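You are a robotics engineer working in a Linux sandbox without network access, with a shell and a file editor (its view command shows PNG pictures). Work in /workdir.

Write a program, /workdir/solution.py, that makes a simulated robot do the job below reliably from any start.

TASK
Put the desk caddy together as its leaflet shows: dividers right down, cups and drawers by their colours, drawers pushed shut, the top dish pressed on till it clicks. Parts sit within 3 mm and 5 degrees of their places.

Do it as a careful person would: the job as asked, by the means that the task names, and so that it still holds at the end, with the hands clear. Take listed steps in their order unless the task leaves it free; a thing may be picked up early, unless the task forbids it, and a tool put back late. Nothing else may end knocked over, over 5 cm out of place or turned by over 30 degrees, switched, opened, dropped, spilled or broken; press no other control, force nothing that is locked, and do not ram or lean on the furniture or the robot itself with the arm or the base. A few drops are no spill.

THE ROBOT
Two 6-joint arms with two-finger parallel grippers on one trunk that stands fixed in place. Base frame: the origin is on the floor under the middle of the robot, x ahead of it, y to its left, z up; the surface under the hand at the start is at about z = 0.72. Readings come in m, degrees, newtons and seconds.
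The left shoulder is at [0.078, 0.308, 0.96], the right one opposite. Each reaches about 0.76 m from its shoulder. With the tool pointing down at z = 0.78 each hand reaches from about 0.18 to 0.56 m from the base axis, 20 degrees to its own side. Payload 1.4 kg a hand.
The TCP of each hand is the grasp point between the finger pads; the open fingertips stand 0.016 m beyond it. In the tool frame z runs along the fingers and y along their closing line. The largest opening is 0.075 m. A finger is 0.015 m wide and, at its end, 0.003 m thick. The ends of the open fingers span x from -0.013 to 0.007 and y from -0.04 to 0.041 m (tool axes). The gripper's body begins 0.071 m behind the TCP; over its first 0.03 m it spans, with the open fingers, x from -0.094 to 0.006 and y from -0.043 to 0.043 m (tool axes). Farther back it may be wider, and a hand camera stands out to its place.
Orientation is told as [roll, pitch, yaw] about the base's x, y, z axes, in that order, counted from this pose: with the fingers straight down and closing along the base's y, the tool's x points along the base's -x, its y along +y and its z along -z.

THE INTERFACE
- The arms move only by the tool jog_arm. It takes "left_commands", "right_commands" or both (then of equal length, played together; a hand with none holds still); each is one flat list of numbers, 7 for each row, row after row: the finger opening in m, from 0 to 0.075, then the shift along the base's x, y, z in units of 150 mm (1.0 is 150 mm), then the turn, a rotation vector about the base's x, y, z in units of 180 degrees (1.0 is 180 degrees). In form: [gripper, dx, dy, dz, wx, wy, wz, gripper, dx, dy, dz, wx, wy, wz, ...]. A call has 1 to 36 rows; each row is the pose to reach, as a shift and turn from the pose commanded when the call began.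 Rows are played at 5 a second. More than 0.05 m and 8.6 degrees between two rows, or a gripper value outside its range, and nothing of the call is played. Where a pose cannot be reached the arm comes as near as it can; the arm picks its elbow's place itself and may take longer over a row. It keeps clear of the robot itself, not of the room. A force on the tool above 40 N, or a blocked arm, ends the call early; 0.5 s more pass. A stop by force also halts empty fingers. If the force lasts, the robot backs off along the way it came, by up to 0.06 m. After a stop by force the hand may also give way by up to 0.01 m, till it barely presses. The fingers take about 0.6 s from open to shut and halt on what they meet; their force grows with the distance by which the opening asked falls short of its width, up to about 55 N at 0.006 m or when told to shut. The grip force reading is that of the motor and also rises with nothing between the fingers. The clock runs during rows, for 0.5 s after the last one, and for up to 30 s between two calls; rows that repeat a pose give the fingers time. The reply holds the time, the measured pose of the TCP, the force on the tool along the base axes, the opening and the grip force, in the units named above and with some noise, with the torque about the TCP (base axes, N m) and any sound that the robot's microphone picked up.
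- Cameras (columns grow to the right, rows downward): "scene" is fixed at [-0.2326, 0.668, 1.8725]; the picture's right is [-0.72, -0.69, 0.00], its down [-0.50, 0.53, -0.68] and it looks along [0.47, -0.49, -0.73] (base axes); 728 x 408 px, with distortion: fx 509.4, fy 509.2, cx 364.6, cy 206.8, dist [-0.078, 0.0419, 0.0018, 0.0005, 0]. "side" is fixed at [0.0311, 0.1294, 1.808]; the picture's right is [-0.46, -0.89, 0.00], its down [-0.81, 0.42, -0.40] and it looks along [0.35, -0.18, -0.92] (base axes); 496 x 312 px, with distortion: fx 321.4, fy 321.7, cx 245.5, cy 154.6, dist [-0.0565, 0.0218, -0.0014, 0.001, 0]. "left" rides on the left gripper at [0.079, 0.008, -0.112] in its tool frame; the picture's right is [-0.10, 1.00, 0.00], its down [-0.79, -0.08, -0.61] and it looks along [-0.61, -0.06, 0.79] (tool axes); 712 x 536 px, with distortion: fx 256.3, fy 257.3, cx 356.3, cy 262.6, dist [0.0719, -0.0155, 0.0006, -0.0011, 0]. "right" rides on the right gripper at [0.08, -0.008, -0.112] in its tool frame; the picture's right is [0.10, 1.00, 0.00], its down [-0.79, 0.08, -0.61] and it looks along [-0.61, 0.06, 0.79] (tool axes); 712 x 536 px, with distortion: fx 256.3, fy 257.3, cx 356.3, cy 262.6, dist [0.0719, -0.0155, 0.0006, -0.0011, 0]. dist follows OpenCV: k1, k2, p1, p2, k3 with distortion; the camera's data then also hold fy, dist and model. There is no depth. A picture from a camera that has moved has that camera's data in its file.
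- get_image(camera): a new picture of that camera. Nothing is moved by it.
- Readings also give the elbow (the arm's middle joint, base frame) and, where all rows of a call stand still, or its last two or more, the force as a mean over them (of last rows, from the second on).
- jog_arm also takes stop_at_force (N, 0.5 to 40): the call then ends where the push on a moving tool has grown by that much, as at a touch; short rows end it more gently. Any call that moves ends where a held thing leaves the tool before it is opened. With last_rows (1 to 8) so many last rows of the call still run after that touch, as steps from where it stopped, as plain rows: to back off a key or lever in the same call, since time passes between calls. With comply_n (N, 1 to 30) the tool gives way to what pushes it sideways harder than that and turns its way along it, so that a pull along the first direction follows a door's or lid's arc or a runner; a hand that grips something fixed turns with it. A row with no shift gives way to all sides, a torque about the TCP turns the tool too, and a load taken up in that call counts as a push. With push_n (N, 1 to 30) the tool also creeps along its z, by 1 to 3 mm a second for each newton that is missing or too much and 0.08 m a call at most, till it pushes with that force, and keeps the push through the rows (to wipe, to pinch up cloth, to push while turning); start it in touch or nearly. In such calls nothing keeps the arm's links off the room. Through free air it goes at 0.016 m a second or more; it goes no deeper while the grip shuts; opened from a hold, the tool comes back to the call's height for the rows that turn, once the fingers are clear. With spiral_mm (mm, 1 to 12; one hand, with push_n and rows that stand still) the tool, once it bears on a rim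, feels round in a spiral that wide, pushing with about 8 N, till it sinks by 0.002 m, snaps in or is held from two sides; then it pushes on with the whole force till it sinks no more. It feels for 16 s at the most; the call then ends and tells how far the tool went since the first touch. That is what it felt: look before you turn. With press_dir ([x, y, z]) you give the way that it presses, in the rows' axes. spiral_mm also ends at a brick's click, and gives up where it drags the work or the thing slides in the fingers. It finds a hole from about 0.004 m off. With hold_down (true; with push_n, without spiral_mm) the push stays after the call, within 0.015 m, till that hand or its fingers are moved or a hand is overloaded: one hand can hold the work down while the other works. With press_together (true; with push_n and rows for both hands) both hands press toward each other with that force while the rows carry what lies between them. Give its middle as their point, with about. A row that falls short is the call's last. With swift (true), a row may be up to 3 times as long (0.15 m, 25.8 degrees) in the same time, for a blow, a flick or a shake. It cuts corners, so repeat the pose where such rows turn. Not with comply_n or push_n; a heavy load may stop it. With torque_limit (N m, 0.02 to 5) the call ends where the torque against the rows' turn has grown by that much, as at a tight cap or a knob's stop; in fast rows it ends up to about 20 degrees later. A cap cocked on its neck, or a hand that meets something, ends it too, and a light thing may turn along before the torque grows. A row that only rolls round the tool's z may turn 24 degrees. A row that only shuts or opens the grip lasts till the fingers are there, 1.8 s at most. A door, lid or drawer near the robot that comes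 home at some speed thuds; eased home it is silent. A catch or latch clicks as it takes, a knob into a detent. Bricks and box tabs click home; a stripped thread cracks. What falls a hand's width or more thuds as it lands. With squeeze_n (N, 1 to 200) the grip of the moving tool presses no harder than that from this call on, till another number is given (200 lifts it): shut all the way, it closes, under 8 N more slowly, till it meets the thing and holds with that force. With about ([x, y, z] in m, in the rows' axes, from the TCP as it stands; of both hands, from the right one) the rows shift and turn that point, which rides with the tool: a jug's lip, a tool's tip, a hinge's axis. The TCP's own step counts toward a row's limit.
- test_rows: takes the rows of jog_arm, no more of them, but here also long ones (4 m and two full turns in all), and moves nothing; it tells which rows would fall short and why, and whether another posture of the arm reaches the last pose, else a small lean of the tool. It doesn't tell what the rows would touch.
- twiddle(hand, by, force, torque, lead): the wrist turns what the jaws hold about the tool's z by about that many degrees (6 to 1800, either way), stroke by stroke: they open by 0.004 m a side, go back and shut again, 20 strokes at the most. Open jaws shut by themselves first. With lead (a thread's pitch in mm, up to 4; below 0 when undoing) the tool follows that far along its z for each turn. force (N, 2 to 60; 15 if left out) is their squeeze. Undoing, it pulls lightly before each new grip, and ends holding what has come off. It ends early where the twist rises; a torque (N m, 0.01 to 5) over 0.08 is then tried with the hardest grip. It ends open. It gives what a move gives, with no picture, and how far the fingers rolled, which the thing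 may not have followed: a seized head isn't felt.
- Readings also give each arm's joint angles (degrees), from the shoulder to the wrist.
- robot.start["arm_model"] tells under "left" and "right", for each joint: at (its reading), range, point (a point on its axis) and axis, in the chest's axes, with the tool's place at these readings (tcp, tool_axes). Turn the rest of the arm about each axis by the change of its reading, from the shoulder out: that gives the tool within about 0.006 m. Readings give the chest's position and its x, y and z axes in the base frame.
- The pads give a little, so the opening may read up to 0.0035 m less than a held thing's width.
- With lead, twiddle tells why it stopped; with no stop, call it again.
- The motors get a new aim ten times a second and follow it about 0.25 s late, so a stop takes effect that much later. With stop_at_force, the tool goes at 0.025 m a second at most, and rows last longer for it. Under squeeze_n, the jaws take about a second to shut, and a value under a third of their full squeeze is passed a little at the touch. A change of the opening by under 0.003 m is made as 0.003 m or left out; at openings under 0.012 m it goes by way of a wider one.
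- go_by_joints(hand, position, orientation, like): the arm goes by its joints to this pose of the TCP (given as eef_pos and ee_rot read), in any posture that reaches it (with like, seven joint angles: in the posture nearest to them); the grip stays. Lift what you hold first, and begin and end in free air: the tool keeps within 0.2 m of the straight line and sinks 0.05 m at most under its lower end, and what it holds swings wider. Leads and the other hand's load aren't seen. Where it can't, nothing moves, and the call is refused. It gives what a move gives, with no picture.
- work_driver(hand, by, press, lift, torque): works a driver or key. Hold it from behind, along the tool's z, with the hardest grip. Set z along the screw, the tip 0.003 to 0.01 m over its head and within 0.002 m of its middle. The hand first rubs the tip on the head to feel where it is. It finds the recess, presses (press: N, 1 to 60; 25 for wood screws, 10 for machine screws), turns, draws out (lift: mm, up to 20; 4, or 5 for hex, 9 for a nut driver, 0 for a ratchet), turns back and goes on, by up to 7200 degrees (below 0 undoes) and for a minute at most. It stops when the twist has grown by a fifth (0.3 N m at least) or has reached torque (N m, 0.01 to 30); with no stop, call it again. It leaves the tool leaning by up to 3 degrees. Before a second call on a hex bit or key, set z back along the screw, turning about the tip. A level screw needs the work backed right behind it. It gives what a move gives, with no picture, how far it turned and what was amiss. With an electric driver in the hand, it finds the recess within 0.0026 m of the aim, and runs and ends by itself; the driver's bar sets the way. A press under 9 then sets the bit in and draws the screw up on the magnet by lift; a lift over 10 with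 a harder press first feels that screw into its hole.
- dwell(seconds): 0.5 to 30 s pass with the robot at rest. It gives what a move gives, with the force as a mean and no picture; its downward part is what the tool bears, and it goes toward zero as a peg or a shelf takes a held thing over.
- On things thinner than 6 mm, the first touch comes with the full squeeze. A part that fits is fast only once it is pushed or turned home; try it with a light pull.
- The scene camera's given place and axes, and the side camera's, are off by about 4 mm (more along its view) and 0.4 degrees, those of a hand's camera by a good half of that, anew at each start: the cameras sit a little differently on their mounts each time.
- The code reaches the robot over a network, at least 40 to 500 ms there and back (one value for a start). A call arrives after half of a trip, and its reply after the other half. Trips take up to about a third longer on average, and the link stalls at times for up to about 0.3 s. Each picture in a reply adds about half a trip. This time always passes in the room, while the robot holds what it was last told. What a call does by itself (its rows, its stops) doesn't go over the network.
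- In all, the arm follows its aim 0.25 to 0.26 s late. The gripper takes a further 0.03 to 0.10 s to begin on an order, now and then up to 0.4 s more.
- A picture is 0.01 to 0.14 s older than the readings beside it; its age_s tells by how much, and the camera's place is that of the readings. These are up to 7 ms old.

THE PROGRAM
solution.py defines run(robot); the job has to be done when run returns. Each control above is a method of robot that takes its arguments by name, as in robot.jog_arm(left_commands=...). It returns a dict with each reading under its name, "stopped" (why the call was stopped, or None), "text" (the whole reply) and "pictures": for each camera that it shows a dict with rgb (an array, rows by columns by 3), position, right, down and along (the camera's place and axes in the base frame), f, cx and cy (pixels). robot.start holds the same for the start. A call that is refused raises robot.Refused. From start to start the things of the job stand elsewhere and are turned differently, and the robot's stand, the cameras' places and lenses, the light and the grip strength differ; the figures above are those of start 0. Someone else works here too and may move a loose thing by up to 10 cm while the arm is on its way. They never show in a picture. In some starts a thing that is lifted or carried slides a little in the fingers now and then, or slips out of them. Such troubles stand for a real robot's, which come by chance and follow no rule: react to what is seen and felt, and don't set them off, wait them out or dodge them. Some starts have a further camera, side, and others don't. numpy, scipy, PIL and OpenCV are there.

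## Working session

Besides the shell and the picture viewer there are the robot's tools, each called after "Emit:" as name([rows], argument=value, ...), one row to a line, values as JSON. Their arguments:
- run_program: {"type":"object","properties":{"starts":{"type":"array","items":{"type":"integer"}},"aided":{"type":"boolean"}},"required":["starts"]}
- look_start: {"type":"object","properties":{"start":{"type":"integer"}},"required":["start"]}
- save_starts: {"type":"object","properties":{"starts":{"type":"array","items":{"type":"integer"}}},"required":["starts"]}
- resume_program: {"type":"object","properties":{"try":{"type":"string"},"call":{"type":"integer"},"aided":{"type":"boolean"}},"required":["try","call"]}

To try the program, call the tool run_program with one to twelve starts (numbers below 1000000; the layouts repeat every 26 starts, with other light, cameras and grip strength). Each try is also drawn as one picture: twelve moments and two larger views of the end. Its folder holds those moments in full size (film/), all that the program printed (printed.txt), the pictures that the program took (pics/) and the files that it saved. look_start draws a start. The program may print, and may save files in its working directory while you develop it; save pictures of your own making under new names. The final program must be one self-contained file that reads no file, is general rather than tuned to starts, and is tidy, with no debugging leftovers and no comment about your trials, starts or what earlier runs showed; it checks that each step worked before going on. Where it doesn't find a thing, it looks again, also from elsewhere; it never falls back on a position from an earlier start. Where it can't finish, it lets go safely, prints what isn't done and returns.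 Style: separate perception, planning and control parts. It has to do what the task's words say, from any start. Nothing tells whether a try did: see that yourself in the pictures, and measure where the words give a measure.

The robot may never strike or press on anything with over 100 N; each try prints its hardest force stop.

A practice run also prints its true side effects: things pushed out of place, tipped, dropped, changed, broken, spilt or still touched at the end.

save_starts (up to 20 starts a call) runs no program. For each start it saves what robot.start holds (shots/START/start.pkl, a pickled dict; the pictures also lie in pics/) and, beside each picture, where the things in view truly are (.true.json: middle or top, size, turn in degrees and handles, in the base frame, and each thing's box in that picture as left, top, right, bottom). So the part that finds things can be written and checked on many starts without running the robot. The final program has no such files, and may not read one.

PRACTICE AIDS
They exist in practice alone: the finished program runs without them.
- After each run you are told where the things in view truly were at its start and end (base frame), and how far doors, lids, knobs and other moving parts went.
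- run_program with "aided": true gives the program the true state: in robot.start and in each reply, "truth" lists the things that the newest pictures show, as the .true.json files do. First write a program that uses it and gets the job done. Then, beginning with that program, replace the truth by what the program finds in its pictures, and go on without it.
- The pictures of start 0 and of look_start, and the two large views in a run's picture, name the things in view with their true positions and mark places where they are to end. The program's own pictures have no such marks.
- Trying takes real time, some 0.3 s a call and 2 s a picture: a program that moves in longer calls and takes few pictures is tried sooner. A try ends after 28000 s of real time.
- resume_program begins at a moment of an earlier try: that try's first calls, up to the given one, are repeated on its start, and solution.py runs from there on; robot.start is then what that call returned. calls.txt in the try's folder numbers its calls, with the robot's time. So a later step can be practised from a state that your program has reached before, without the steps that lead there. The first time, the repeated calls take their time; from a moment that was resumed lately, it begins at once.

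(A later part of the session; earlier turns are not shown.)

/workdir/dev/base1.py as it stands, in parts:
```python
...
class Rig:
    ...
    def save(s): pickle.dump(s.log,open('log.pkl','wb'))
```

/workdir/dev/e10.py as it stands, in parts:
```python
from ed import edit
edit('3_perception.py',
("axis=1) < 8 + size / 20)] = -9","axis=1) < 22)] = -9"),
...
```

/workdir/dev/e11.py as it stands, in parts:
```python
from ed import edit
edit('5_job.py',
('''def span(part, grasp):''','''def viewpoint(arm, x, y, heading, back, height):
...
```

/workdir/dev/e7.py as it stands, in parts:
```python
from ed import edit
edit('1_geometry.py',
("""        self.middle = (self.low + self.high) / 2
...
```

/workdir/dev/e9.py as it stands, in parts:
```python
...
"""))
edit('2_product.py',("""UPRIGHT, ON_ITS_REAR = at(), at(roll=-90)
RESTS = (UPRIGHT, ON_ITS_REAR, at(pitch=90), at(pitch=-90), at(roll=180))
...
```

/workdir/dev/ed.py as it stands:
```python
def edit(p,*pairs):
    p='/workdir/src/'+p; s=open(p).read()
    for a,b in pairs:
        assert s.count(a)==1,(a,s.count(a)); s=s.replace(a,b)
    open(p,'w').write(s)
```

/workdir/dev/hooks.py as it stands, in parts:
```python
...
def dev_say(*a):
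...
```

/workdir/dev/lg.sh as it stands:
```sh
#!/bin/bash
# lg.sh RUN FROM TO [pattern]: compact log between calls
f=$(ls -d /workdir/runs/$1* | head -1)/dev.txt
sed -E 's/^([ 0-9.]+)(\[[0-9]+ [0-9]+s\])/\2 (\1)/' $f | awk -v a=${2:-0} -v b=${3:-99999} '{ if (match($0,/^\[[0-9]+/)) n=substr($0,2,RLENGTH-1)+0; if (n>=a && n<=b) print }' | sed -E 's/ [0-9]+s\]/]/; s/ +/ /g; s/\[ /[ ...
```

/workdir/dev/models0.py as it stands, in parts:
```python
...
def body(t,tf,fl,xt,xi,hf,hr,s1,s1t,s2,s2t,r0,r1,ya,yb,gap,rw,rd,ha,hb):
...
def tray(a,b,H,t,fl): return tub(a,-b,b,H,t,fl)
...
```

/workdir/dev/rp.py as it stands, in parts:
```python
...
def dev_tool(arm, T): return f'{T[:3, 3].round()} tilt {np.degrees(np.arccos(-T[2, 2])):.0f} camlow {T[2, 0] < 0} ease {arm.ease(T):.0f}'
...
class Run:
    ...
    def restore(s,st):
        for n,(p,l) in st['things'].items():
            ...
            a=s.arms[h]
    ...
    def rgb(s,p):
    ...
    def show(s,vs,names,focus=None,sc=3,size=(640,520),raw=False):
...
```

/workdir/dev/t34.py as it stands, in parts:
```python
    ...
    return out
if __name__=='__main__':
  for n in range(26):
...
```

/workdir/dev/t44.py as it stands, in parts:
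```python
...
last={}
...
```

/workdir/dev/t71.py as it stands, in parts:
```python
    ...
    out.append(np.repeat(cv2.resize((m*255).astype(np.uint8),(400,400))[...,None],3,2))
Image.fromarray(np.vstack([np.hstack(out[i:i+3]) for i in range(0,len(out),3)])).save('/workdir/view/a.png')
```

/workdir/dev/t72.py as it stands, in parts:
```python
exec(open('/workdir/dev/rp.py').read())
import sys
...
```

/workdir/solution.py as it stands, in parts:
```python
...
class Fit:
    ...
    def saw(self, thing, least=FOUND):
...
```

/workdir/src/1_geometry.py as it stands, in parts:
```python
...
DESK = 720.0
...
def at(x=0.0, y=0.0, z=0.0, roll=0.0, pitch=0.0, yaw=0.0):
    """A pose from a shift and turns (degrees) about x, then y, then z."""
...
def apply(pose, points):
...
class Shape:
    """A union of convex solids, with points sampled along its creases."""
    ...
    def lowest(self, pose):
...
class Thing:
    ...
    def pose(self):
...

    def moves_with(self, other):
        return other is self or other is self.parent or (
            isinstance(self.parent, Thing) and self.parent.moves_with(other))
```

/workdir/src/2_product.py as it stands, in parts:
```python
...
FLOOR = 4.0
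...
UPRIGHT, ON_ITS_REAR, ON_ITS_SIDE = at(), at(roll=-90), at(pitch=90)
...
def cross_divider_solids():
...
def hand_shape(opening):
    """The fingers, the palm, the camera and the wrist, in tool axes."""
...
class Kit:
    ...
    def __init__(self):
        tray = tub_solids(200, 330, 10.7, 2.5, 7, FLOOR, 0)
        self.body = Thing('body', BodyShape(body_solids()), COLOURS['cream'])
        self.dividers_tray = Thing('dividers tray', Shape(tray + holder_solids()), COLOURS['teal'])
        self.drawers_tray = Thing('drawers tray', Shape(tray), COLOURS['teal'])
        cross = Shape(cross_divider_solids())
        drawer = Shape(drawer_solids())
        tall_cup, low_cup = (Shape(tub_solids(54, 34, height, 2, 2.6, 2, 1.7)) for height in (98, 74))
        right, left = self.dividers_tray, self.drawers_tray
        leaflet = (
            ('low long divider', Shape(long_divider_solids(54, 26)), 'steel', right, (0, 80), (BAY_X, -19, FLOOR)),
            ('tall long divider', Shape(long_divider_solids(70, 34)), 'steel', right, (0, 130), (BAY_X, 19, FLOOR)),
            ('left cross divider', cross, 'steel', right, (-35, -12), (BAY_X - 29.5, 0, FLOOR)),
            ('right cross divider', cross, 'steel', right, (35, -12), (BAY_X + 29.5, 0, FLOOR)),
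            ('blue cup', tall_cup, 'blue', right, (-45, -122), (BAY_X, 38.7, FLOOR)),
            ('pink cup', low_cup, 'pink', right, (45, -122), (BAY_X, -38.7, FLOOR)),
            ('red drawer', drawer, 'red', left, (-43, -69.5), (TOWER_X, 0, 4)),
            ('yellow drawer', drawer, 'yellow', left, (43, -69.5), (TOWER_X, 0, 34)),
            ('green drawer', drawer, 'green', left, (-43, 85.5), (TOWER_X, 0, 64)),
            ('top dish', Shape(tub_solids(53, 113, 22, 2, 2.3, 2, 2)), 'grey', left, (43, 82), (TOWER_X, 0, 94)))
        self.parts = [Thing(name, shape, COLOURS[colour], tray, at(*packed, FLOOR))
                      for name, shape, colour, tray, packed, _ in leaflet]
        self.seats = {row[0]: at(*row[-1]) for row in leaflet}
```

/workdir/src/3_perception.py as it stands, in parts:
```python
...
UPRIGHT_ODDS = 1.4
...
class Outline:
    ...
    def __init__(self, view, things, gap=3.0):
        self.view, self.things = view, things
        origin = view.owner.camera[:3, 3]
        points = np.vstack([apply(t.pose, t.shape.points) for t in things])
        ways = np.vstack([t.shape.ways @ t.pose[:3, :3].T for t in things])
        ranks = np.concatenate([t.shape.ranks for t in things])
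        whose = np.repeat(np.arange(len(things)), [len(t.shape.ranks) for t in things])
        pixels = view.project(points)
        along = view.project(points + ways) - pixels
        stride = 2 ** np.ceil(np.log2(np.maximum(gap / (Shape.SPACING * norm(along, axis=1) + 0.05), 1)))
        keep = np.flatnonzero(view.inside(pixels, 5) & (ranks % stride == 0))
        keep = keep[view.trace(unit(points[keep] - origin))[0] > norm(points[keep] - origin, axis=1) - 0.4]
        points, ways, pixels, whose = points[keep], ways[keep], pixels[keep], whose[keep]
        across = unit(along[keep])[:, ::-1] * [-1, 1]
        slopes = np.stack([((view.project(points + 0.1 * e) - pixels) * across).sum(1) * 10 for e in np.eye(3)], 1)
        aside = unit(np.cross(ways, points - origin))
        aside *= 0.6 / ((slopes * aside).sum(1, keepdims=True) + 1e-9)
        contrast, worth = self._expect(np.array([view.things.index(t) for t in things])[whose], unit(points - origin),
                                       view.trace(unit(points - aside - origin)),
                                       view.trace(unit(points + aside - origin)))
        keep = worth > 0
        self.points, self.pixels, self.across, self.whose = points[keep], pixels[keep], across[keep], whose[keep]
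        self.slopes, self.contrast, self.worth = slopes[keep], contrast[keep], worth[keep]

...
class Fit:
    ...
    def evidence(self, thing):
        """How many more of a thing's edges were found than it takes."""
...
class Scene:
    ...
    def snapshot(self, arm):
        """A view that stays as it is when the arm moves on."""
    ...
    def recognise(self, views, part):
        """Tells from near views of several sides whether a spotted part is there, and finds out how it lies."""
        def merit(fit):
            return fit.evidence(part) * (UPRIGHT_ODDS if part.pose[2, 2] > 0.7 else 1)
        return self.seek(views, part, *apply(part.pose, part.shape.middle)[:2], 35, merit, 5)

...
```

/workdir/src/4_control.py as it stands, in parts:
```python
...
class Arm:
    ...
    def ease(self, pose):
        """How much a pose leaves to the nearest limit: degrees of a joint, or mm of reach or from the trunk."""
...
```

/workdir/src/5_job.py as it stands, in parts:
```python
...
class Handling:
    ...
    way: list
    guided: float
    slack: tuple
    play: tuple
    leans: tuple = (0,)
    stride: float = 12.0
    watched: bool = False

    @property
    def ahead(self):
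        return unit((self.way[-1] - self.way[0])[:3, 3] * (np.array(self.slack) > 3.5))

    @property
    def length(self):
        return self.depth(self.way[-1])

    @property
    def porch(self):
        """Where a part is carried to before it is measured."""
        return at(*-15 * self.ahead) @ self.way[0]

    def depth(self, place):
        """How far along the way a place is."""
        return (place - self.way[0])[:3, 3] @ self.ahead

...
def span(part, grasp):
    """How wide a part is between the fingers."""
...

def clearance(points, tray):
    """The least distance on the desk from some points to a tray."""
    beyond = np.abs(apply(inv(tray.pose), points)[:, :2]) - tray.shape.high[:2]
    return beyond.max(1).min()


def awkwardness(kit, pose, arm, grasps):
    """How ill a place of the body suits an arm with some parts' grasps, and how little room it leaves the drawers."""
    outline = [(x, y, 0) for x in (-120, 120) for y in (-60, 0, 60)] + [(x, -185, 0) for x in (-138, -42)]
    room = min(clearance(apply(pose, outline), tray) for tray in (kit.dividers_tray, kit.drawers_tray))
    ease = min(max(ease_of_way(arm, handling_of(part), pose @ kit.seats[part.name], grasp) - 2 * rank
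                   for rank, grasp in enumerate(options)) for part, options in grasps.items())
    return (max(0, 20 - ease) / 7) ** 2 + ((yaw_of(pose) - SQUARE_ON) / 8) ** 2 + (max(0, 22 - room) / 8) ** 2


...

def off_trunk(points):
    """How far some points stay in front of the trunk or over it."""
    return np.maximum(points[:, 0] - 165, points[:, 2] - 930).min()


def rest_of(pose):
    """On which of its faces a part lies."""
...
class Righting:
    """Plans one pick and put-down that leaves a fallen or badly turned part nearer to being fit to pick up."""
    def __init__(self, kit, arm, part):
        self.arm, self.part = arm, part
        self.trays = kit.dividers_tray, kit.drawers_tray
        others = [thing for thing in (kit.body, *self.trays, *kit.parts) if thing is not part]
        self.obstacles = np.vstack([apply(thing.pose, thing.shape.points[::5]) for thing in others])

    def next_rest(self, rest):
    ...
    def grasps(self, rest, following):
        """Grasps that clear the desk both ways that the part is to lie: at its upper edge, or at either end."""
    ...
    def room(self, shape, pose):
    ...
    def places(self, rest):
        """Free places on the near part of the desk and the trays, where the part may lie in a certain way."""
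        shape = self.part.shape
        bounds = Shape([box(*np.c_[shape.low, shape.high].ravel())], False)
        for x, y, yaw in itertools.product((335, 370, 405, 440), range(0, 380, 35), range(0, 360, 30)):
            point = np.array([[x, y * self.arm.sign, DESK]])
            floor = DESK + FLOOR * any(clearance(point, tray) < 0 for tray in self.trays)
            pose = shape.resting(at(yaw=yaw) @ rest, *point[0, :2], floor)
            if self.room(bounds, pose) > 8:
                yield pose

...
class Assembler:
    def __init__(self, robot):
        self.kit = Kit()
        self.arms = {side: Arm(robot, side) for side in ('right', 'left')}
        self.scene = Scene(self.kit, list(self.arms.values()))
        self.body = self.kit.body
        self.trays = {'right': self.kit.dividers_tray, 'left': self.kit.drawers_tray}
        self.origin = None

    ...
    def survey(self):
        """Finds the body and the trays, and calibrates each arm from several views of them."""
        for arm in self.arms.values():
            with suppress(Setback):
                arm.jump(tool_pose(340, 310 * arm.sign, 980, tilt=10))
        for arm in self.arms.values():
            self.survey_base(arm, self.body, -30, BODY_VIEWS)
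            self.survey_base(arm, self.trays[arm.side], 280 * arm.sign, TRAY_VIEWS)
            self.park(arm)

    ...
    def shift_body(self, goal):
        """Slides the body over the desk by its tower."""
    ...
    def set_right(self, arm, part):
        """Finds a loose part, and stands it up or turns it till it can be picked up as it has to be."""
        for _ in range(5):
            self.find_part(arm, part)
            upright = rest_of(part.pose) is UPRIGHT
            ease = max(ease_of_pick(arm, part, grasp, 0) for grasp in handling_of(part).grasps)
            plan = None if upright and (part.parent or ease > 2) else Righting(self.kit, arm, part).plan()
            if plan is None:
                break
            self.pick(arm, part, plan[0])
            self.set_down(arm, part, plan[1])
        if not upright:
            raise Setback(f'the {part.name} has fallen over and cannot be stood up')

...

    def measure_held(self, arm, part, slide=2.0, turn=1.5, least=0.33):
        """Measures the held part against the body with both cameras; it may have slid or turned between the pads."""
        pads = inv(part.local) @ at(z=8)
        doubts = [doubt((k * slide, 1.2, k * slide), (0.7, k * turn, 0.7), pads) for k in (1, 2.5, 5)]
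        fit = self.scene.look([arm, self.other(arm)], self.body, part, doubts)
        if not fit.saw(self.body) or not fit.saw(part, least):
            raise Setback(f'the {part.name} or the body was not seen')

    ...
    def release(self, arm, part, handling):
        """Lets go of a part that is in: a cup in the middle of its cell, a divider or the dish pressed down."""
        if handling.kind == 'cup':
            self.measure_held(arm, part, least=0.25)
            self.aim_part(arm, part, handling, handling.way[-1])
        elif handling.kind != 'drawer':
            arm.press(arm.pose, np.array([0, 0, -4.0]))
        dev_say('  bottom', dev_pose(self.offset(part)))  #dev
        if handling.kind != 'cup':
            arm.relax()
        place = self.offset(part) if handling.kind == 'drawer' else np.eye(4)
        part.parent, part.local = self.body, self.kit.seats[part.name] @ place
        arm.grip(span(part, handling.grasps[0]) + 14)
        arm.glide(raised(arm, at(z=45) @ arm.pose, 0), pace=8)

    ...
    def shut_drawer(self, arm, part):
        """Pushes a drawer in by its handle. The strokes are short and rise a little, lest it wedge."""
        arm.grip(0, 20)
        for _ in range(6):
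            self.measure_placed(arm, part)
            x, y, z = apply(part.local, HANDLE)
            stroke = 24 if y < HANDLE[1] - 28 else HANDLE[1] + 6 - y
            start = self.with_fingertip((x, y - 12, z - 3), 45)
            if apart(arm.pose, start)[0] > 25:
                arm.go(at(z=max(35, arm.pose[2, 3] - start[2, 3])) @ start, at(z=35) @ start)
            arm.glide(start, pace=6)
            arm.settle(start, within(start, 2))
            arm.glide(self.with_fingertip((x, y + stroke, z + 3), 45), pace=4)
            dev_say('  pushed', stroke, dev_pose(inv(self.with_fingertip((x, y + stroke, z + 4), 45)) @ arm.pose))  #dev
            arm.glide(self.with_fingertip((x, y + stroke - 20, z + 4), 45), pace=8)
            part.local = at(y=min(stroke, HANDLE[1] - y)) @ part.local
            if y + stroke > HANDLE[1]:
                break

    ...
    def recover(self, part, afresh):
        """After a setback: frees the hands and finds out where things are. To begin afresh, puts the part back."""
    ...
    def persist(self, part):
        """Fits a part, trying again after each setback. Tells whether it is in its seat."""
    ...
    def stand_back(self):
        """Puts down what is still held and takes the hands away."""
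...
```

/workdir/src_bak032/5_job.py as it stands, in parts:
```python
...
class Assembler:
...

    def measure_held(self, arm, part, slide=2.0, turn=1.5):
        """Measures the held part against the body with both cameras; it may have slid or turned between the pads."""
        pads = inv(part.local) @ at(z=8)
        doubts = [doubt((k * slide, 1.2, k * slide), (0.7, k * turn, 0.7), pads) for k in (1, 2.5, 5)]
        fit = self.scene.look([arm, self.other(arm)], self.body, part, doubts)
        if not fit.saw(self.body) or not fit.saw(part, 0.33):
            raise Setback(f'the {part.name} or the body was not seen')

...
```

```bash
cd /workdir/dev; grep SETBACK ../runs/038_start91/dev.txt | cut -c1-100; W=200 ./lg.sh 038_start91 255 335 | head -50; W=200 ./lg.sh 038_start77 235 256
```

```text
[298 622s] SETBACK the blue cup is not right home
[433 874s] SETBACK the yellow drawer is not where it was
[584 1259s] SETBACK the left arm stopped: stopped in row 1 (left hand): the held thing left the tool
[259] look body=0.70/1040 right c=0.69/87 | [-0.2 0 0.1 -0.2 0.4 0.3] true [1 0 0] yaw 0
[259] SEATED? right cross divider 0.2 0.5 true [1 0 0] yaw 0
[259] grasp blue cup lean 0 tilt 30.0 ease 26.1
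[262] look divider=0.56/242 blue cu=0.58/120 moved [0.2 1.6 -0.2 0.6 -0.2 -0.2]
[264] look divider=0.56/232 blue cu=0.59/118
[266] look divider=0.56/325 blue cu=0.57/122
[268] look divider=0.50/393 blue cu=0.51/141
[269] gripped 53.4 [3.6 1.1 1.6 0 0 0]
[273] look body=0.72/670 blue cu=0.59/139 moved [0.3 -0.7 9 -0.5 0.1 -0.3] | [1.3 -1.5 117.6 -0.9 0.2 -0.1] true [1.5 -0.7 117] yaw 0 tilt 3
[276] look body=0.72/705 blue cu=0.54/163 | [2.1 -2.5 77.4 -1 -0.4 -0.5] true [1.5 -1.7 77] yaw 0 tilt 2
[279] aimed [0.2 0.5 1.9]
[280] way [0 0 70] [1.6 -2.1 -5.4 -0.4 -0.3 0]
[281] way [0 0 52.6] [1.1 -1.6 -0.4 -0.2 -0.2 -0]
[282] way [0 0 40.2] [0.4 -1.1 0.7 -0.2 -0.1 0.2]
[283] way [0 0 28.2] [0.9 -1.9 0.2 -0.3 -0.2 0.1]
[284] way [0 0 16.2] [1 -1.3 0.4 -0.3 -0.1 0]
[285] way [0 0 4.2] [0.9 -1.8 0.4 -0.3 -0.1 0]
[286] way [0 0 -2.5] [-0.1 -0.7 1.6 -0.1 -0.1 0.1]
[288] look body=0.66/672 blue cu=0.68/53 moved [0.2 -8.5 6.7 -8.5 -0.1 0] | [-0.4 -9 7 -8.4 0 0.1] true [-0.5 -0.7 0] yaw 1 tilt 1
[293] aimed [1.1 2.5 4.9]
[293] bottom [-1.1 2.5 5.1 0.6 0.2 -0.1]
[298] look body=0.70/867 blue cu=0.54/134 moved [-1.5 1.9 -0.3 0.4 -0.1 -0] | [-1.5 1.9 -0.3 0.4 -0.1 -0] true [-1.5 1.3 0] yaw 0 tilt 1
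[298] SEATED? blue cup 2.4 0.4 true [-1.5 1.3 0] yaw 0 tilt 1
[298] SETBACK the blue cup is not right home
[305] look body=0.76/551
[308] look body=0.71/860 blue cu=0.54/133 moved [-1.7 2.1 -0.3 0.5 0 -0.1] body [1 1 -0.2] | [-1.7 2.1 -0.3 0.5 0 -0.1] true [-1.5 1.3 0] yaw 0 tilt 1
[308] SEATED? blue cup 2.7 0.5 true [-1.5 1.3 0] yaw 0 tilt 1
[308] grasp blue cup lean 0 tilt 30.0 ease 50.6
[311] look body=0.82/335 blue cu=0.61/96 | [-1.9 2.3 -0.3 0.7 0.1 0.1] true [-1.5 1.3 0] yaw 0 tilt 1
[313] look body=0.80/355 blue cu=0.57/98 | [-2 2.9 -0.6 0.8 0.3 0.4] true [-1.5 1.3 0] yaw 0 tilt 1
[315] look body=0.77/350 blue cu=0.53/84 moved [0.1 1 0.4 0.6 -0.1 0.1] | [-1.9 3.9 -0.1 1.4 0.1 0.5] true [-1.5 1.3 0] yaw 0 tilt 1
[317] look body=0.67/317 blue cu=0.42/90 moved [0.3 1.7 -0.4 0.7 -0.2 -0.6] | [-1.6 5.6 -0.5 2.1 0 -0.1] true [-1.5 1.3 0] yaw 0 tilt 1
[318] gripped 53.4 [0.7 -0.5 0.2 0 0 -0]
[321] look body=0.68/698 blue cu=0.42/107 moved [-0.7 2 0.6 1.3 0.7 -0.3] | [0.3 1.4 5.2 2 0.3 0.2] true [1.5 -1.7 5] yaw 0 tilt 1
[322] aimed [0.3 0.8 1.5]
[323] way [0 0 -2.5] [-0.5 0 1.1 0.1 0 0.1]
[325] look body=0.67/696 blue cu=0.41/102 | [-0.6 1 0.7 0.4 0 -0.1] true [-0.5 -0.7 1] yaw 0 tilt 2
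[327] aimed [0.1 0.9 0.5]
[327] bottom [0.1 0.9 0.9 0.3 0 -0.1]
[332] look body=0.70/847 blue cu=0.55/132 moved [-0.3 -1 -0.4 0.4 0.3 0.2] body [0.8 0.3 -0.1] | [-0.3 -1 -0.4 0.4 0.3 0.2] true [0.5 -1.7 0] yaw 0
[332] SEATED? blue cup 1.1 0.5 true [0.5 -1.7 0] yaw 0
[332] grasp pink cup lean 0 tilt 14.0 ease 51.6
[335] look divider=0.57/380 pink cu=0.73/105
[236] aimed [1.4 2.3 4.5]
[237] way [0 0 68.4] [0.5 -2.8 -3.3 -0.4 -0.1 0.1]
[238] way [0 0 53.1] [1.2 -1.3 -1.2 -0.4 -0.2 -0]
[239] way [0 0 39.9] [0.6 -2.6 -1.9 -0.5 -0.2 0.1]
[240] way [0 0 26] [1 -1.8 -1.1 -0.4 -0.2 0.1]
[241] way [0 0 12.9] [0.1 -1.6 -0.4 -0.4 -0.2 0.1]
[242] way [0 0 0.5] [0.7 -1.3 -0.4 -0.4 -0.1 0]
[243] way [0 0 -2.5] [-0.2 -0.9 2.3 -0.2 -0.1 0]
[245] look body=0.65/672 blue cu=0.25/91 | [-0.3 -0.3 -0.6 -0.2 -0.1 0.2] true [-0.1 0.3 0] yaw 1 tilt 1
[245] SETBACK the blue cup or the body was not seen
[252] look body=0.65/399
[255] look body=0.73/678 blue cu=0.52/152 | [1.2 -1.5 105.5 -0.5 -0.2 0.7] true [0.8 -1.7 106] yaw 1 tilt 2
```

```bash
cd /workdir/dev; cat > /tmp/e.py <<'EOF'
from ed import edit
edit('5_job.py',
("""            self.measure_held(arm, part, least=0.25)
""","""            with suppress(Setback):
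                self.measure_held(arm, part, 1, 0.5)
"""),
("def measure_held(self, arm, part, slide=2.0, turn=1.5, least=0.33):","def measure_held(self, arm, part, slide=2.0, turn=1.5):"),
("if not fit.saw(self.body) or not fit.saw(part, least):","if not fit.saw(self.body) or not fit.saw(part, 0.33):"),
)
EOF
PYTHONPATH=. python3 /tmp/e.py
cat > /tmp/x.py <<'EOF'
def experiment(job,things):
    part=things['pink cup']
    try: job.recover(part,False)
    except Setback as e: print('setback',e); dev_say('SETBACK',e)
    print(job.persist(part))
EOF
python3 mkres.py 038_start95 270 /tmp/x.py
```

```text
1816 lines
```

Emit:
resume_program(try="038_start95", call=270, aided=true)

```text
start 95: the program ran to its end; ended at 1080 s after 189 calls; force stops 0; side effects: caddy body is still touched; caddy clips is still touched; picture: runs/039_start95/film.png
truly, at the start (base frame, m): caddy body middle [0.547, -0.031, 0.77], turned -88.0 degrees; low long divider middle [0.531, -0.283, 0.751], turned -81.0 degrees; tall long divider middle [0.581, -0.275, 0.759], turned -81.0 degrees; sloped cross divider middle [0.435, -0.263, 0.762], turned -81.0 degrees; sloped cross divider middle [0.446, -0.333, 0.762], turned -81.0 degrees; blue pen cup middle [0.325, -0.271, 0.773], turned -81.0 degrees; pink clip cup middle [0.339, -0.36, 0.761], turned -81.0 degrees; red caddy drawer middle [0.471, 0.268, 0.737], turned -88.0 degrees; yellow caddy drawer middle [0.474, 0.182, 0.737], turned -88.0 degrees; green caddy drawer middle [0.626, 0.275, 0.737], turned -88.0 degrees; caddy top dish middle [0.632, 0.189, 0.735], turned -88.0 degrees; caddy dividers tray middle [0.452, -0.296, 0.729], turned -81.0 degrees; packet of large gloves middle [0.611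, 0.442, 0.723], its own corners [[0.498, 0.349, 0.721], [0.613, 0.355, 0.72], [0.613, 0.53, 0.72], [0.499, 0.534, 0.726]], 75% lying open; caddy drawers tray middle [0.548, 0.228, 0.725], turned -88.0 degrees; loose stack of plastic gloves middle [0.584, -0.548, 0.723], its own corners [[0.527, -0.481, 0.722], [0.524, -0.614, 0.723], [0.664, -0.604, 0.723], [0.644, -0.473, 0.722]], 100% lying open
truly, at the end (base frame, m): caddy body middle [0.519, -0.028, 0.77], turned -90.0 degrees; low long divider middle [0.501, -0.058, 0.751], turned -89.0 degrees; tall long divider middle [0.538, -0.057, 0.759], turned -90.0 degrees; sloped cross divider middle [0.519, -0.028, 0.762], turned -89.0 degrees; sloped cross divider middle [0.52, -0.087, 0.762], turned -89.0 degrees; blue pen cup middle [0.556, -0.058, 0.773], turned -90.0 degrees; pink clip cup middle [0.479, -0.183, 0.746], turned -98.0 degrees; red caddy drawer middle [0.471, 0.268, 0.737], turned -88.0 degrees; yellow caddy drawer middle [0.474, 0.182, 0.737], turned -88.0 degrees; green caddy drawer middle [0.626, 0.275, 0.737], turned -88.0 degrees; caddy top dish middle [0.632, 0.189, 0.735], turned -88.0 degrees; caddy dividers tray middle [0.45, -0.297, 0.729], turned -81.0 degrees; desk caddy leaflet middle [0.76, -0.258, 0.853], turned -94.0 degrees; caddy drawers tray middle [0.548, 0.228, 0.725], turned -88.0 degrees; packet of large gloves middle [0.611, 0.442, 0.723], its own corners [[0.498, 0.349, 0.721], [0.613, 0.355, 0.72], [0.613, 0.53, 0.72], [0.499, 0.534, 0.726]], 75% lying open; loose stack of plastic gloves middle [0.584, -0.548, 0.723], its own corners [[0.527, -0.481, 0.722], [0.524, -0.614, 0.723], [0.664, -0.604, 0.723], [0.644, -0.473, 0.722]], 100% lying open
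truly, parts that move: upper organiser drawer slides from 0 (shut) to 145 (open) mm: 0 at the start, 0 to 0 on the way, 0 at the end; lower organiser drawer slides from 0 (shut) to 145 (open) mm: 0 at the start, 0 to 0 on the way, 0 at the end
solution.py:1495: UserWarning: Gimbal lock detected. Setting third angle to zero since it is not possible to uniquely determine all angles.
  plan = None if upright and (part.parent or ease > 2) else Righting(self.kit, arm, part).plan()
setback the pink cup is not where it was
Setback: the right arm cannot reach a pose.
Setback: the pink cup has fallen over and cannot be stood up.
Setback: the fingers met something near the pink cup.
Setback: the fingers met something near the pink cup.
Setback: the pink cup has fallen over and cannot be stood up.
Setback: the fingers met something near the pink cup.
Setback: the pink cup has fallen over and cannot be stood up.
Setback: the fingers met something near the pink cup.
False
```

```bash
cd /workdir/dev; W=250 ./lg.sh 039_start95 270 470 | head -70; python3 t44.py 039_start95 282 300 | cut -c1-200
```

```text
[277] look body=0.75/401
[280] look divider=0.54/262
[281] seek pink cup True [0.4, 0.4, 0.39, 0.38] mid [489 -168 746.3] up [-0.1 -1 0.2] z [-0.1 -1 0.2] yaw 173 TRUE [0.478, -0.181, 0.745] -100.0 84
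[287] seek pink cup True [10.33, 10.01, 9.01, 7.91] mid [476.1 -186.5 739.4] up [-1 0 0.1] z [1 -0.1 0.1] yaw -22 TRUE [0.478, -0.181, 0.745] -100.0 84
[287] righting 1.0 pick [450 -183 751] tilt 67 camlow True ease 15 put [370 -165 762] tilt 60 camlow True ease 27 [370 -177 747 -90 90 0]
[287] grasp pink cup lean 0 tilt 150.0 ease 15.3
[290] look divider=0.41/176 pink cu=0.33/76 moved [0.4 -1.7 0 0.4 0.1 -0.9]
[290] SETBACK the pink cup is not where it was
[291] grasp pink cup lean 0 tilt 30.0 ease -207.4
[292] SETBACK the right arm cannot reach a pose
[299] look body=0.73/250
[302] look divider=0.57/237
[303] seek pink cup True [0.38, 0.36, 0.36, 0.36] mid [492.5 -169 743.2] up [0 -1 0.2] z [-0.1 -1 0.2] yaw 173 TRUE [0.478, -0.181, 0.745] -100.0 84
[309] seek pink cup True [13.34, 7.41, 7.4, 5.32] mid [476.7 -177.9 745.7] up [0.1 -1 0.1] z [1 -0.1 0.1] yaw -96 TRUE [0.478, -0.181, 0.745] -100.0 84
[309] SETBACK the pink cup has fallen over and cannot be stood up
[316] look body=0.71/526
[318] look divider=0.58/239
[319] seek pink cup True [0.39, 0.38, 0.34, 0.34] mid [494.6 -168.9 739.6] up [-0.1 -1 0.2] z [-0.1 -1 0.2] yaw 173 TRUE [0.478, -0.181, 0.745] -100.0 84
[325] seek pink cup True [14.34, 11.84, 11.78, 6.67] mid [491.1 -167.1 742] up [-0.1 -1 0.2] z [-0.2 -1 0.2] yaw 172 TRUE [0.478, -0.181, 0.745] -100.0 84
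[325] righting 0.3 pick [487 -190 752] tilt 39 camlow True ease 47 put [405 -145 782] tilt 40 camlow False ease 24 [405 -140 720 0 0 0]
[325] grasp pink cup lean 0 tilt 40.0 ease 46.7
[328] look divider=0.62/166 pink cu=0.40/81 moved [0.5 -0.8 -0.2 -1.3 0.1 -1.1]
[330] look divider=0.66/169 pink cu=0.39/74 moved [0.6 -1.6 0.5 -0.5 -0.7 -0.3]
[332] look divider=0.63/225 pink cu=0.33/85
[338] SETBACK the fingers met something near the pink cup
[345] look body=0.64/256
[347] look divider=0.56/241
[348] seek pink cup True [0.41, 0.39, 0.38, 0.36] mid [456 -168.5 752.2] up [-1 0 -0.1] z [-0.1 -1 -0.1] yaw 60 TRUE [0.478, -0.181, 0.745] -100.0 84
[354] seek pink cup True [10.73, 4.39, 3.71, 2.23] mid [492.5 -167 741.4] up [-0.1 -1 0.2] z [-0.2 -1 0.2] yaw 172 TRUE [0.478, -0.181, 0.745] -100.0 84
[354] righting 0.5 pick [488 -190 751] tilt 39 camlow True ease 46 put [405 -145 782] tilt 40 camlow False ease 24 [405 -140 720 0 0 0]
[354] grasp pink cup lean 0 tilt 40.0 ease 45.9
[357] look divider=0.58/182 pink cu=0.40/79 moved [1 0.6 -1 -0.2 1.2 0.7]
[359] look divider=0.60/187 pink cu=0.39/77
[361] look divider=0.62/219 pink cu=0.34/83 moved [0.2 -1.3 0.4 -0.7 -0.8 -0.9]
[367] SETBACK the fingers met something near the pink cup
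[374] look body=0.65/270
[377] look divider=0.56/241
[378] seek pink cup True [0.39, 0.36, 0.36, 0.35] mid [492.8 -168.6 739.6] up [-0.1 -1 0.2] z [-0.1 -1 0.2] yaw 173 TRUE [0.478, -0.182, 0.746] -99.0 84
[384] seek pink cup True [23.18, 11.67, 10.27, 9.52] mid [477.2 -177.7 745.1] up [0.2 -1 0.1] z [1 -0.1 0.1] yaw -98 TRUE [0.478, -0.182, 0.746] -99.0 84
[384] SETBACK the pink cup has fallen over and cannot be stood up
[391] look body=0.72/527
[393] look divider=0.57/239
[394] seek pink cup True [0.4, 0.37, 0.37, 0.36] mid [497 -169 737.8] up [0 -1 0.2] z [-0.1 -1 0.2] yaw 173 TRUE [0.478, -0.182, 0.746] -99.0 84
[400] seek pink cup True [14.71, 7.14, 6.18, 2.87] mid [493.4 -167.8 739.5] up [-0.1 -1 0.2] z [-0.2 -1 0.2] yaw 173 TRUE [0.478, -0.182, 0.746] -99.0 84
[400] righting 0.6 pick [489 -191 750] tilt 38 camlow True ease 46 put [405 -145 782] tilt 40 camlow False ease 24 [405 -140 720 0 0 0]
[400] grasp pink cup lean 0 tilt 40.0 ease 45.8
[403] look divider=0.57/180 pink cu=0.39/79 moved [0.9 -1.6 -0.6 -1 0.8 -1.6]
[405] look divider=0.59/189 pink cu=0.38/77
[407] look divider=0.62/227 pink cu=0.39/94 moved [-1.1 -3.5 1.6 1 1.7 0.1]
[413] SETBACK the fingers met something near the pink cup
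[420] look body=0.70/281
[422] look divider=0.57/242
[423] seek pink cup True [0.38, 0.37, 0.36, 0.36] mid [460.9 -168.9 744.6] up [1 0.1 -0.1] z [-0.1 -1 -0.1] yaw -68 TRUE [0.478, -0.182, 0.746] -99.0 84
[429] seek pink cup True [19.04, 18.97, 7.48, 3.35] mid [477.2 -177.9 745.1] up [0.3 -1 0.1] z [1 -0.1 0.1] yaw -98 TRUE [0.478, -0.182, 0.746] -99.0 84
[429] SETBACK the pink cup has fallen over and cannot be stood up
[436] look body=0.71/436
[439] look divider=0.58/239
[440] seek pink cup True [0.39, 0.38, 0.37, 0.37] mid [491.3 -170.3 744.4] up [-0.1 -1 0.2] z [-0.1 -1 0.2] yaw 173 TRUE [0.478, -0.182, 0.746] -99.0 84
[446] seek pink cup True [18.98, 16.17, 11.66, 5.4] mid [492.3 -167.9 741.3] up [-0.1 -1 0.2] z [-0.2 -1 0.2] yaw 172 TRUE [0.478, -0.182, 0.746] -99.0 84
[446] righting 0.5 pick [488 -191 752] tilt 38 camlow True ease 46 put [405 -145 782] tilt 40 camlow False ease 24 [405 -140 720 0 0 0]
[446] grasp pink cup lean 0 tilt 40.0 ease 45.9
[449] look divider=0.57/179 pink cu=0.41/80 moved [1.1 0.4 -0.6 -0.6 0.5 -0.2]
[451] look divider=0.60/185 pink cu=0.40/77 moved [-0.7 -0.2 -1 0.4 0.9 0.6]
[453] look divider=0.57/238 pink cu=0.33/77 moved [-0.8 -0.6 -0.4 -0.5 0.3 -0.7]
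[459] SETBACK the fingers met something near the pink cup
282 527s right n=18 [ 464. -125.  870.] tilt 12 goal [ 466. -123.  867.] open 14 f [-1.9, -1.4, -0.7]
284 533s right n=25 [ 462. -212.  868.] tilt 12 goal [ 464. -212.  873.] open 14 f [-0.6, 0.1, 0.3]
286 537s right n=15 [ 438. -169.  868.] tilt 12 goal [ 439. -167.  873.] open 14 f [1.7, 0.7, -0.3]
288 554s right n=4 [ 437. -169.  869.] tilt 12 goal [ 439. -167.  873.] open 51 f [0.7, 0.9, -0.3]
289 557s right n=15 [ 447. -185.  846.] tilt 66 goal [ 447. -184.  841.] open 51 f [-0.7, 0.0, 1.1]
291 561s left n=14 [387.  98. 912.] tilt 35 goal [385.  97. 910.] open 75 f [0.6, 0.0, -0.3]
292 563s right n=4 [ 447. -185.  845.] tilt 67 goal [ 447. -184.  841.] open 71 f [-0.6, -0.5, 0.9]
293 564s right n=3 [ 447. -185.  844.] tilt 67 goal [ 447. -185.  845.] open 71 f [0.1, 0.0, 0.4]
294 566s right n=4 [ 434. -183.  851.] tilt 67 goal [ 432. -184.  852.] open 71 f [1.2, -0.1, -1.4]
295 568s right n=5 [ 434. -184.  870.] tilt 67 goal [ 436. -181.  875.] open 71 f [-0.3, 0.4, -1.6]
296 569s left n=3 [388.  97. 912.] tilt 35 goal [387.  98. 912.] open 75 f [-0.1, 1.2, -0.4]
297 570s left n=4 [382. 102. 923.] tilt 35 goal [383. 103. 930.] open 75 f [-0.4, -0.7, -0.7]
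298 572s left n=3 [382. 102. 923.] tilt 35 goal [383. 103. 928.] open 75 f [0.7, 0.0, -0.5]
300 576s left n=14 [340. 310. 959.] tilt 10 goal [340. 312. 964.] open 75 f [0.3, -0.5, -1.1]
```

```bash
cd /workdir/dev; cat > t73.py <<'EOF'
exec(open('/workdir/dev/rp.py').read())
import sys
def snaps(R,call):
    i=next(i for i,l in enumerate(R.looks) if l['call']==call); views=[]
    for k in R.looks[i-2:i+1]:
        R.restore(k['after']); (h,p),=k['pics'].items(); p=dict(p,rgb=R.rgb(p)); R.arms[h].picture=lambda:p; views.append(R.scene.snapshot(R.arms[h])); views[-1].rgb=p['rgb']
    return views
if __name__=='__main__':
    R=Run(sys.argv[1]); part=R.things[sys.argv[2]]; out=[]
    for c in map(int,sys.argv[3:]):
        views=snaps(R,c); G=[]
        def dev_guess(thing,fit,group,merit): G.append((merit,fit.support.get(thing,0),fit.amount[thing],thing.pose))
        R.scene.recognise(views,part); G.sort(key=lambda g:-g[0])
        for m,s,a,P in G[:6]: print(f"{m:.0f} {s:.2f}/{a:.0f} {apply(P,part.shape.middle).round()} up{P[2,:3].round(2)} z{P[:2,2].round(1)}")
        out.append(np.hstack([im[...,::-1] for im in R.show(views,[part.name],sc=3,size=(460,420))]))
        rt=Righting(R.kit,R.arms['right'],part); rest=rest_of(part.pose)
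        for g in rt.grasps(rest,rest):
            T=part.pose@g; hand=hand_shape(span(part,g)+16); e=rt.arm.ease(T)
            if e>2: print('   ',dev_tool(rt.arm,T),'trunk %.0f room %.1f'%(off_trunk(apply(T,hand.corners)),rt.room(hand,T)))
    Image.fromarray(np.vstack(out)).save('/workdir/view/a.png')
EOF
OMP_NUM_THREADS=1 python3 t73.py 039_start95 'pink cup' 384 400
```

```text
16 0.54/178 [ 477. -177.  745.] up[ 0.2  -0.97  0.1 ] z[ 1.  -0.1]
10 0.51/159 [ 477. -187.  739.] up[-0.99  0.    0.11] z[ 1.  -0.1]
9 0.51/156 [ 477. -187.  739.] up[ 0.99 -0.    0.11] z[ 1.  -0.1]
5 0.48/157 [ 493. -169.  741.] up[ 0.07 -0.97 -0.25] z[0.1 1. ]
3 0.46/248 [ 477. -178.  747.] up[-0.2  -0.97 -0.13] z[-1.   0.1]
-1 0.45/223 [ 477. -179.  745.] up[ 0.09 -0.99  0.11] z[ 1.  -0.1]
    [ 502. -178.  753.] tilt 28 camlow True ease 67 trunk 180 room -10.8
    [ 502. -178.  753.] tilt 24 camlow True ease 58 trunk 186 room -10.8
    [ 502. -178.  753.] tilt 20 camlow True ease 49 trunk 193 room -11.9
    [ 502. -178.  753.] tilt 16 camlow True ease 40 trunk 201 room -12.7
    [ 502. -178.  753.] tilt 13 camlow True ease 31 trunk 210 room -12.9
    [ 502. -178.  753.] tilt 12 camlow True ease 20 trunk 220 room -10.2
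    [ 452. -174.  747.] tilt 18 camlow False ease 7 trunk 205 room -16.7
    [ 452. -174.  747.] tilt 15 camlow False ease 17 trunk 193 room -11.8
    [ 452. -174.  747.] tilt 12 camlow False ease 26 trunk 181 room -10.8
    [ 452. -174.  747.] tilt 12 camlow True ease 34 trunk 170 room -10.8
    [ 452. -174.  747.] tilt 13 camlow True ease 42 trunk 160 room -9.0
    [ 452. -174.  747.] tilt 16 camlow True ease 49 trunk 151 room -7.5
    [ 452. -174.  747.] tilt 20 camlow True ease 57 trunk 143 room -7.2
    [ 452. -174.  747.] tilt 24 camlow True ease 65 trunk 136 room -6.9
    [ 452. -174.  747.] tilt 28 camlow True ease 67 trunk 130 room -6.5
    [ 452. -174.  747.] tilt 33 camlow True ease 63 trunk 125 room -6.1
    [ 452. -174.  747.] tilt 37 camlow True ease 58 trunk 122 room -6.0
    [ 452. -174.  747.] tilt 42 camlow True ease 53 trunk 117 room -6.0
    [ 452. -174.  747.] tilt 47 camlow True ease 49 trunk 101 room -6.0
    [ 452. -174.  747.] tilt 52 camlow True ease 45 trunk 85 room -6.0
    [ 452. -174.  747.] tilt 57 camlow True ease 41 trunk 71 room -6.0
26 0.58/192 [ 477. -178.  745.] up[ 0.25 -0.96  0.1 ] z[ 1.  -0.1]
15 0.53/186 [ 492. -168.  741.] up[-0.13 -0.97  0.22] z[-0.2 -1. ]
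6 0.48/224 [ 477. -178.  745.] up[ 0.11 -0.99  0.11] z[ 1.  -0.1]
5 0.48/191 [ 493. -169.  741.] up[-0.13 -0.96  0.24] z[-0.2 -1. ]
4 0.48/122 [ 477. -187.  739.] up[0.99 0.02 0.13] z[ 1.  -0.1]
2 0.46/204 [ 477. -185.  741.] up[ 0.99  0.06 -0.12] z[-1.   0.2]
    [ 502. -179.  753.] tilt 30 camlow True ease 64 trunk 180 room -11.6
    [ 502. -179.  753.] tilt 25 camlow True ease 56 trunk 186 room -11.8
    [ 502. -179.  753.] tilt 22 camlow True ease 47 trunk 193 room -11.8
    [ 502. -179.  753.] tilt 18 camlow True ease 38 trunk 201 room -11.7
    [ 502. -179.  753.] tilt 16 camlow True ease 28 trunk 210 room -10.9
    [ 502. -179.  753.] tilt 14 camlow True ease 15 trunk 220 room -9.6
    [ 452. -174.  747.] tilt 20 camlow False ease 4 trunk 206 room -19.0
    [ 452. -174.  747.] tilt 17 camlow False ease 14 trunk 194 room -14.0
    [ 452. -174.  747.] tilt 15 camlow False ease 23 trunk 182 room -13.0
    [ 452. -174.  747.] tilt 14 camlow True ease 31 trunk 171 room -13.0
    [ 452. -174.  747.] tilt 16 camlow True ease 39 trunk 161 room -11.9
    [ 452. -174.  747.] tilt 18 camlow True ease 47 trunk 152 room -9.2
    [ 452. -174.  747.] tilt 22 camlow True ease 55 trunk 144 room -8.5
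    [ 452. -174.  747.] tilt 25 camlow True ease 62 trunk 136 room -8.5
    [ 452. -174.  747.] tilt 30 camlow True ease 64 trunk 131 room -8.5
    [ 452. -174.  747.] tilt 34 camlow True ease 61 trunk 126 room -8.5
    [ 452. -174.  747.] tilt 39 camlow True ease 59 trunk 122 room -8.5
    [ 452. -174.  747.] tilt 43 camlow True ease 55 trunk 118 room -8.5
    [ 452. -174.  747.] tilt 48 camlow True ease 50 trunk 102 room -8.5
    [ 452. -174.  747.] tilt 53 camlow True ease 46 trunk 86 room -8.5
    [ 452. -174.  747.] tilt 57 camlow True ease 43 trunk 72 room -8.2
```

View /workdir/view/a.png

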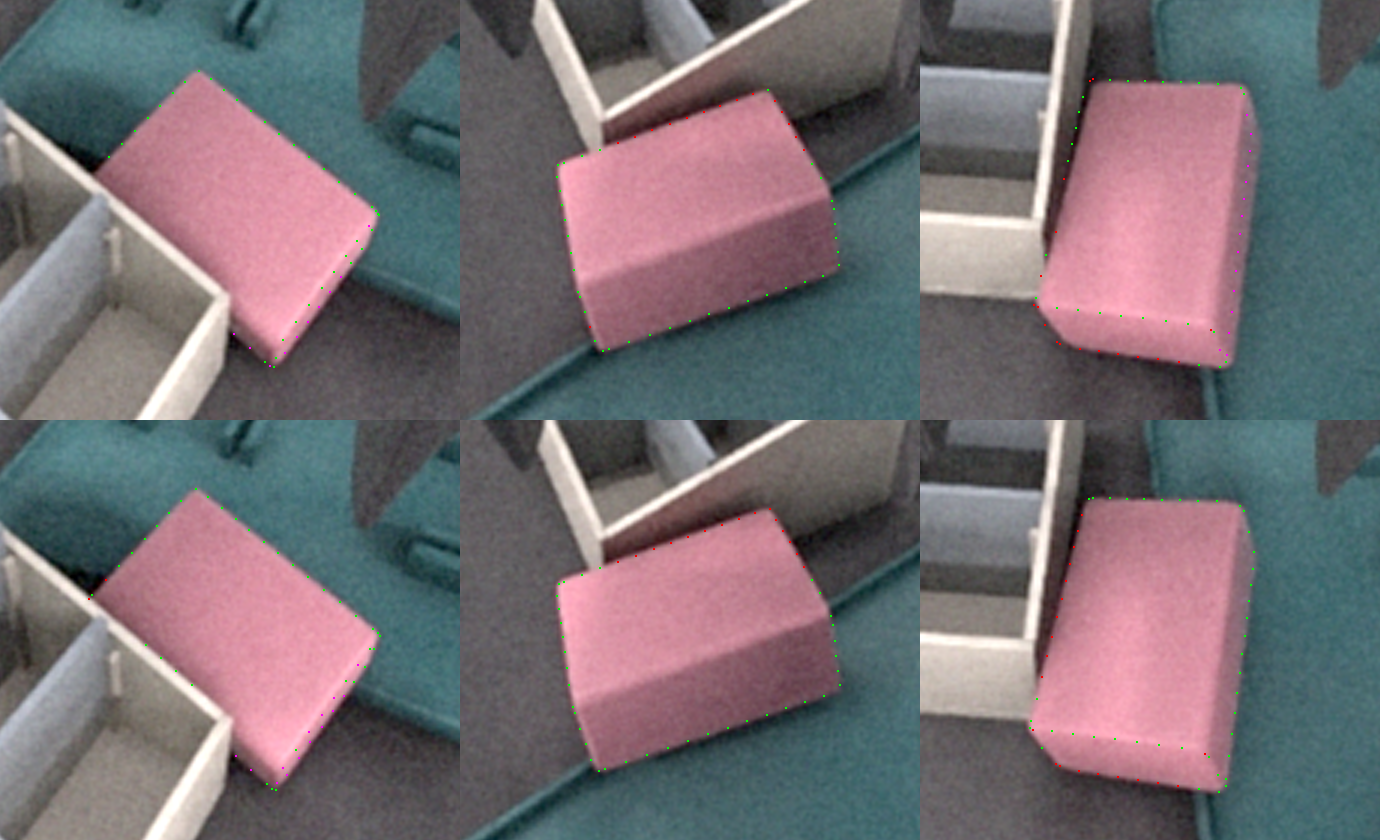

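```bash
cd /workdir/dev; cat > /tmp/e.py <<'EOF'
from ed import edit
edit('1_geometry.py',
("""    def moves_with(self, other):""","""    @property
    def points(self):
        return apply(self.pose, self.shape.points)

    def clearance(self, points):
        \"\"\"The least distance, seen from above, from some points to this upright thing.\"\"\"
        return (np.abs(apply(inv(self.pose), points)[:, :2]) - self.shape.high[:2]).max(1).min()

    def moves_with(self, other):"""))
edit('2_product.py',
("""        cross = Shape(cross_divider_solids())""","""        self.trays = {'right': self.dividers_tray, 'left': self.drawers_tray}
        cross = Shape(cross_divider_solids())"""),
("""        right, left = self.dividers_tray, self.drawers_tray
""","""        right, left = self.trays['right'], self.trays['left']
"""),
("""        self.seats = {row[0]: at(*row[-1]) for row in leaflet}
""","""        self.seats = {row[0]: at(*row[-1]) for row in leaflet}

    def off_trays(self, points):
        return min(tray.clearance(points) for tray in self.trays.values())
"""))
edit('3_perception.py',
("""        points = np.vstack([apply(t.pose, t.shape.points) for t in things])""","""        points = np.vstack([t.points for t in things])"""),
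("""            return fit.evidence(part) * (UPRIGHT_ODDS if part.pose[2, 2] > 0.7 else 1)
""","""            possible = part.shape.lowest(part.pose) > DESK - 5 and self.kit.body.clearance(part.points) > -6
            return possible * fit.evidence(part) * (UPRIGHT_ODDS if part.pose[2, 2] > 0.7 else 1)
"""))
edit('5_job.py',
('''def clearance(points, tray):
    """The least distance on the desk from some points to a tray."""
    beyond = np.abs(apply(inv(tray.pose), points)[:, :2]) - tray.shape.high[:2]
    return beyond.max(1).min()


''',''),
("""    room = min(clearance(apply(pose, outline), tray) for tray in (kit.dividers_tray, kit.drawers_tray))
""","""    room = kit.off_trays(apply(pose, outline))
"""),
('''def off_trunk(points):''','''def place_aside(kit, part):
    """A place near the body's own that leaves the fingers clearly more room round a loose part, or None."""
    def room(shift):
        if kit.off_trays(kit.body.points + shift) < min(4, kit.off_trays(kit.body.points)):
            return -np.inf
        return min(25, kit.body.clearance(part.points - shift)) - norm(shift) / 15
    shift = max((np.array([x, y, 0]) for x, y in itertools.product(range(-48, 49, 6), repeat=2)), key=room)
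    return at(*shift) @ kit.body.pose if room(shift) > room(np.zeros(3)) + 7 else None


def off_trunk(points):'''),
("""        self.arm, self.part = arm, part
        self.trays = kit.dividers_tray, kit.drawers_tray
        others = [thing for thing in (kit.body, *self.trays, *kit.parts) if thing is not part]
        self.obstacles = np.vstack([apply(thing.pose, thing.shape.points[::5]) for thing in others])
""","""        self.kit, self.arm, self.part = kit, arm, part
        self.obstacles = np.vstack([t.points[::5] for t in (kit.body, *kit.trays.values(), *kit.parts) if t is not part])
"""),
("""            floor = DESK + FLOOR * any(clearance(point, tray) < 0 for tray in self.trays)
""","""            floor = DESK + FLOOR * (self.kit.off_trays(point) < 0)
"""),
("""        self.body = self.kit.body
        self.trays = {'right': self.kit.dividers_tray, 'left': self.kit.drawers_tray}
""","""        self.body, self.trays = self.kit.body, self.kit.trays
"""),
("""            upright = rest_of(part.pose) is UPRIGHT
            ease =""","""            upright = rest_of(part.pose) is UPRIGHT
            aside = None if part.parent else place_aside(self.kit, part)
            if aside is not None:
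                self.shift_body(aside)
                continue
            ease ="""),
("for _ in range(5):\n            self.find_part","for _ in range(6):\n            self.find_part"),
)
EOF
PYTHONPATH=. python3 /tmp/e.py
cat > /tmp/x.py <<'EOF'
def experiment(job,things):
    part=things['pink cup']
    for k in range(3):
        try: job.recover(part,False); break
        except Setback as e: print('setback',e); dev_say('SETBACK',e)
    print(job.persist(part)); job.stand_back()
EOF
python3 mkres.py 038_start95 270 /tmp/x.py
```

```text
1834 lines
```

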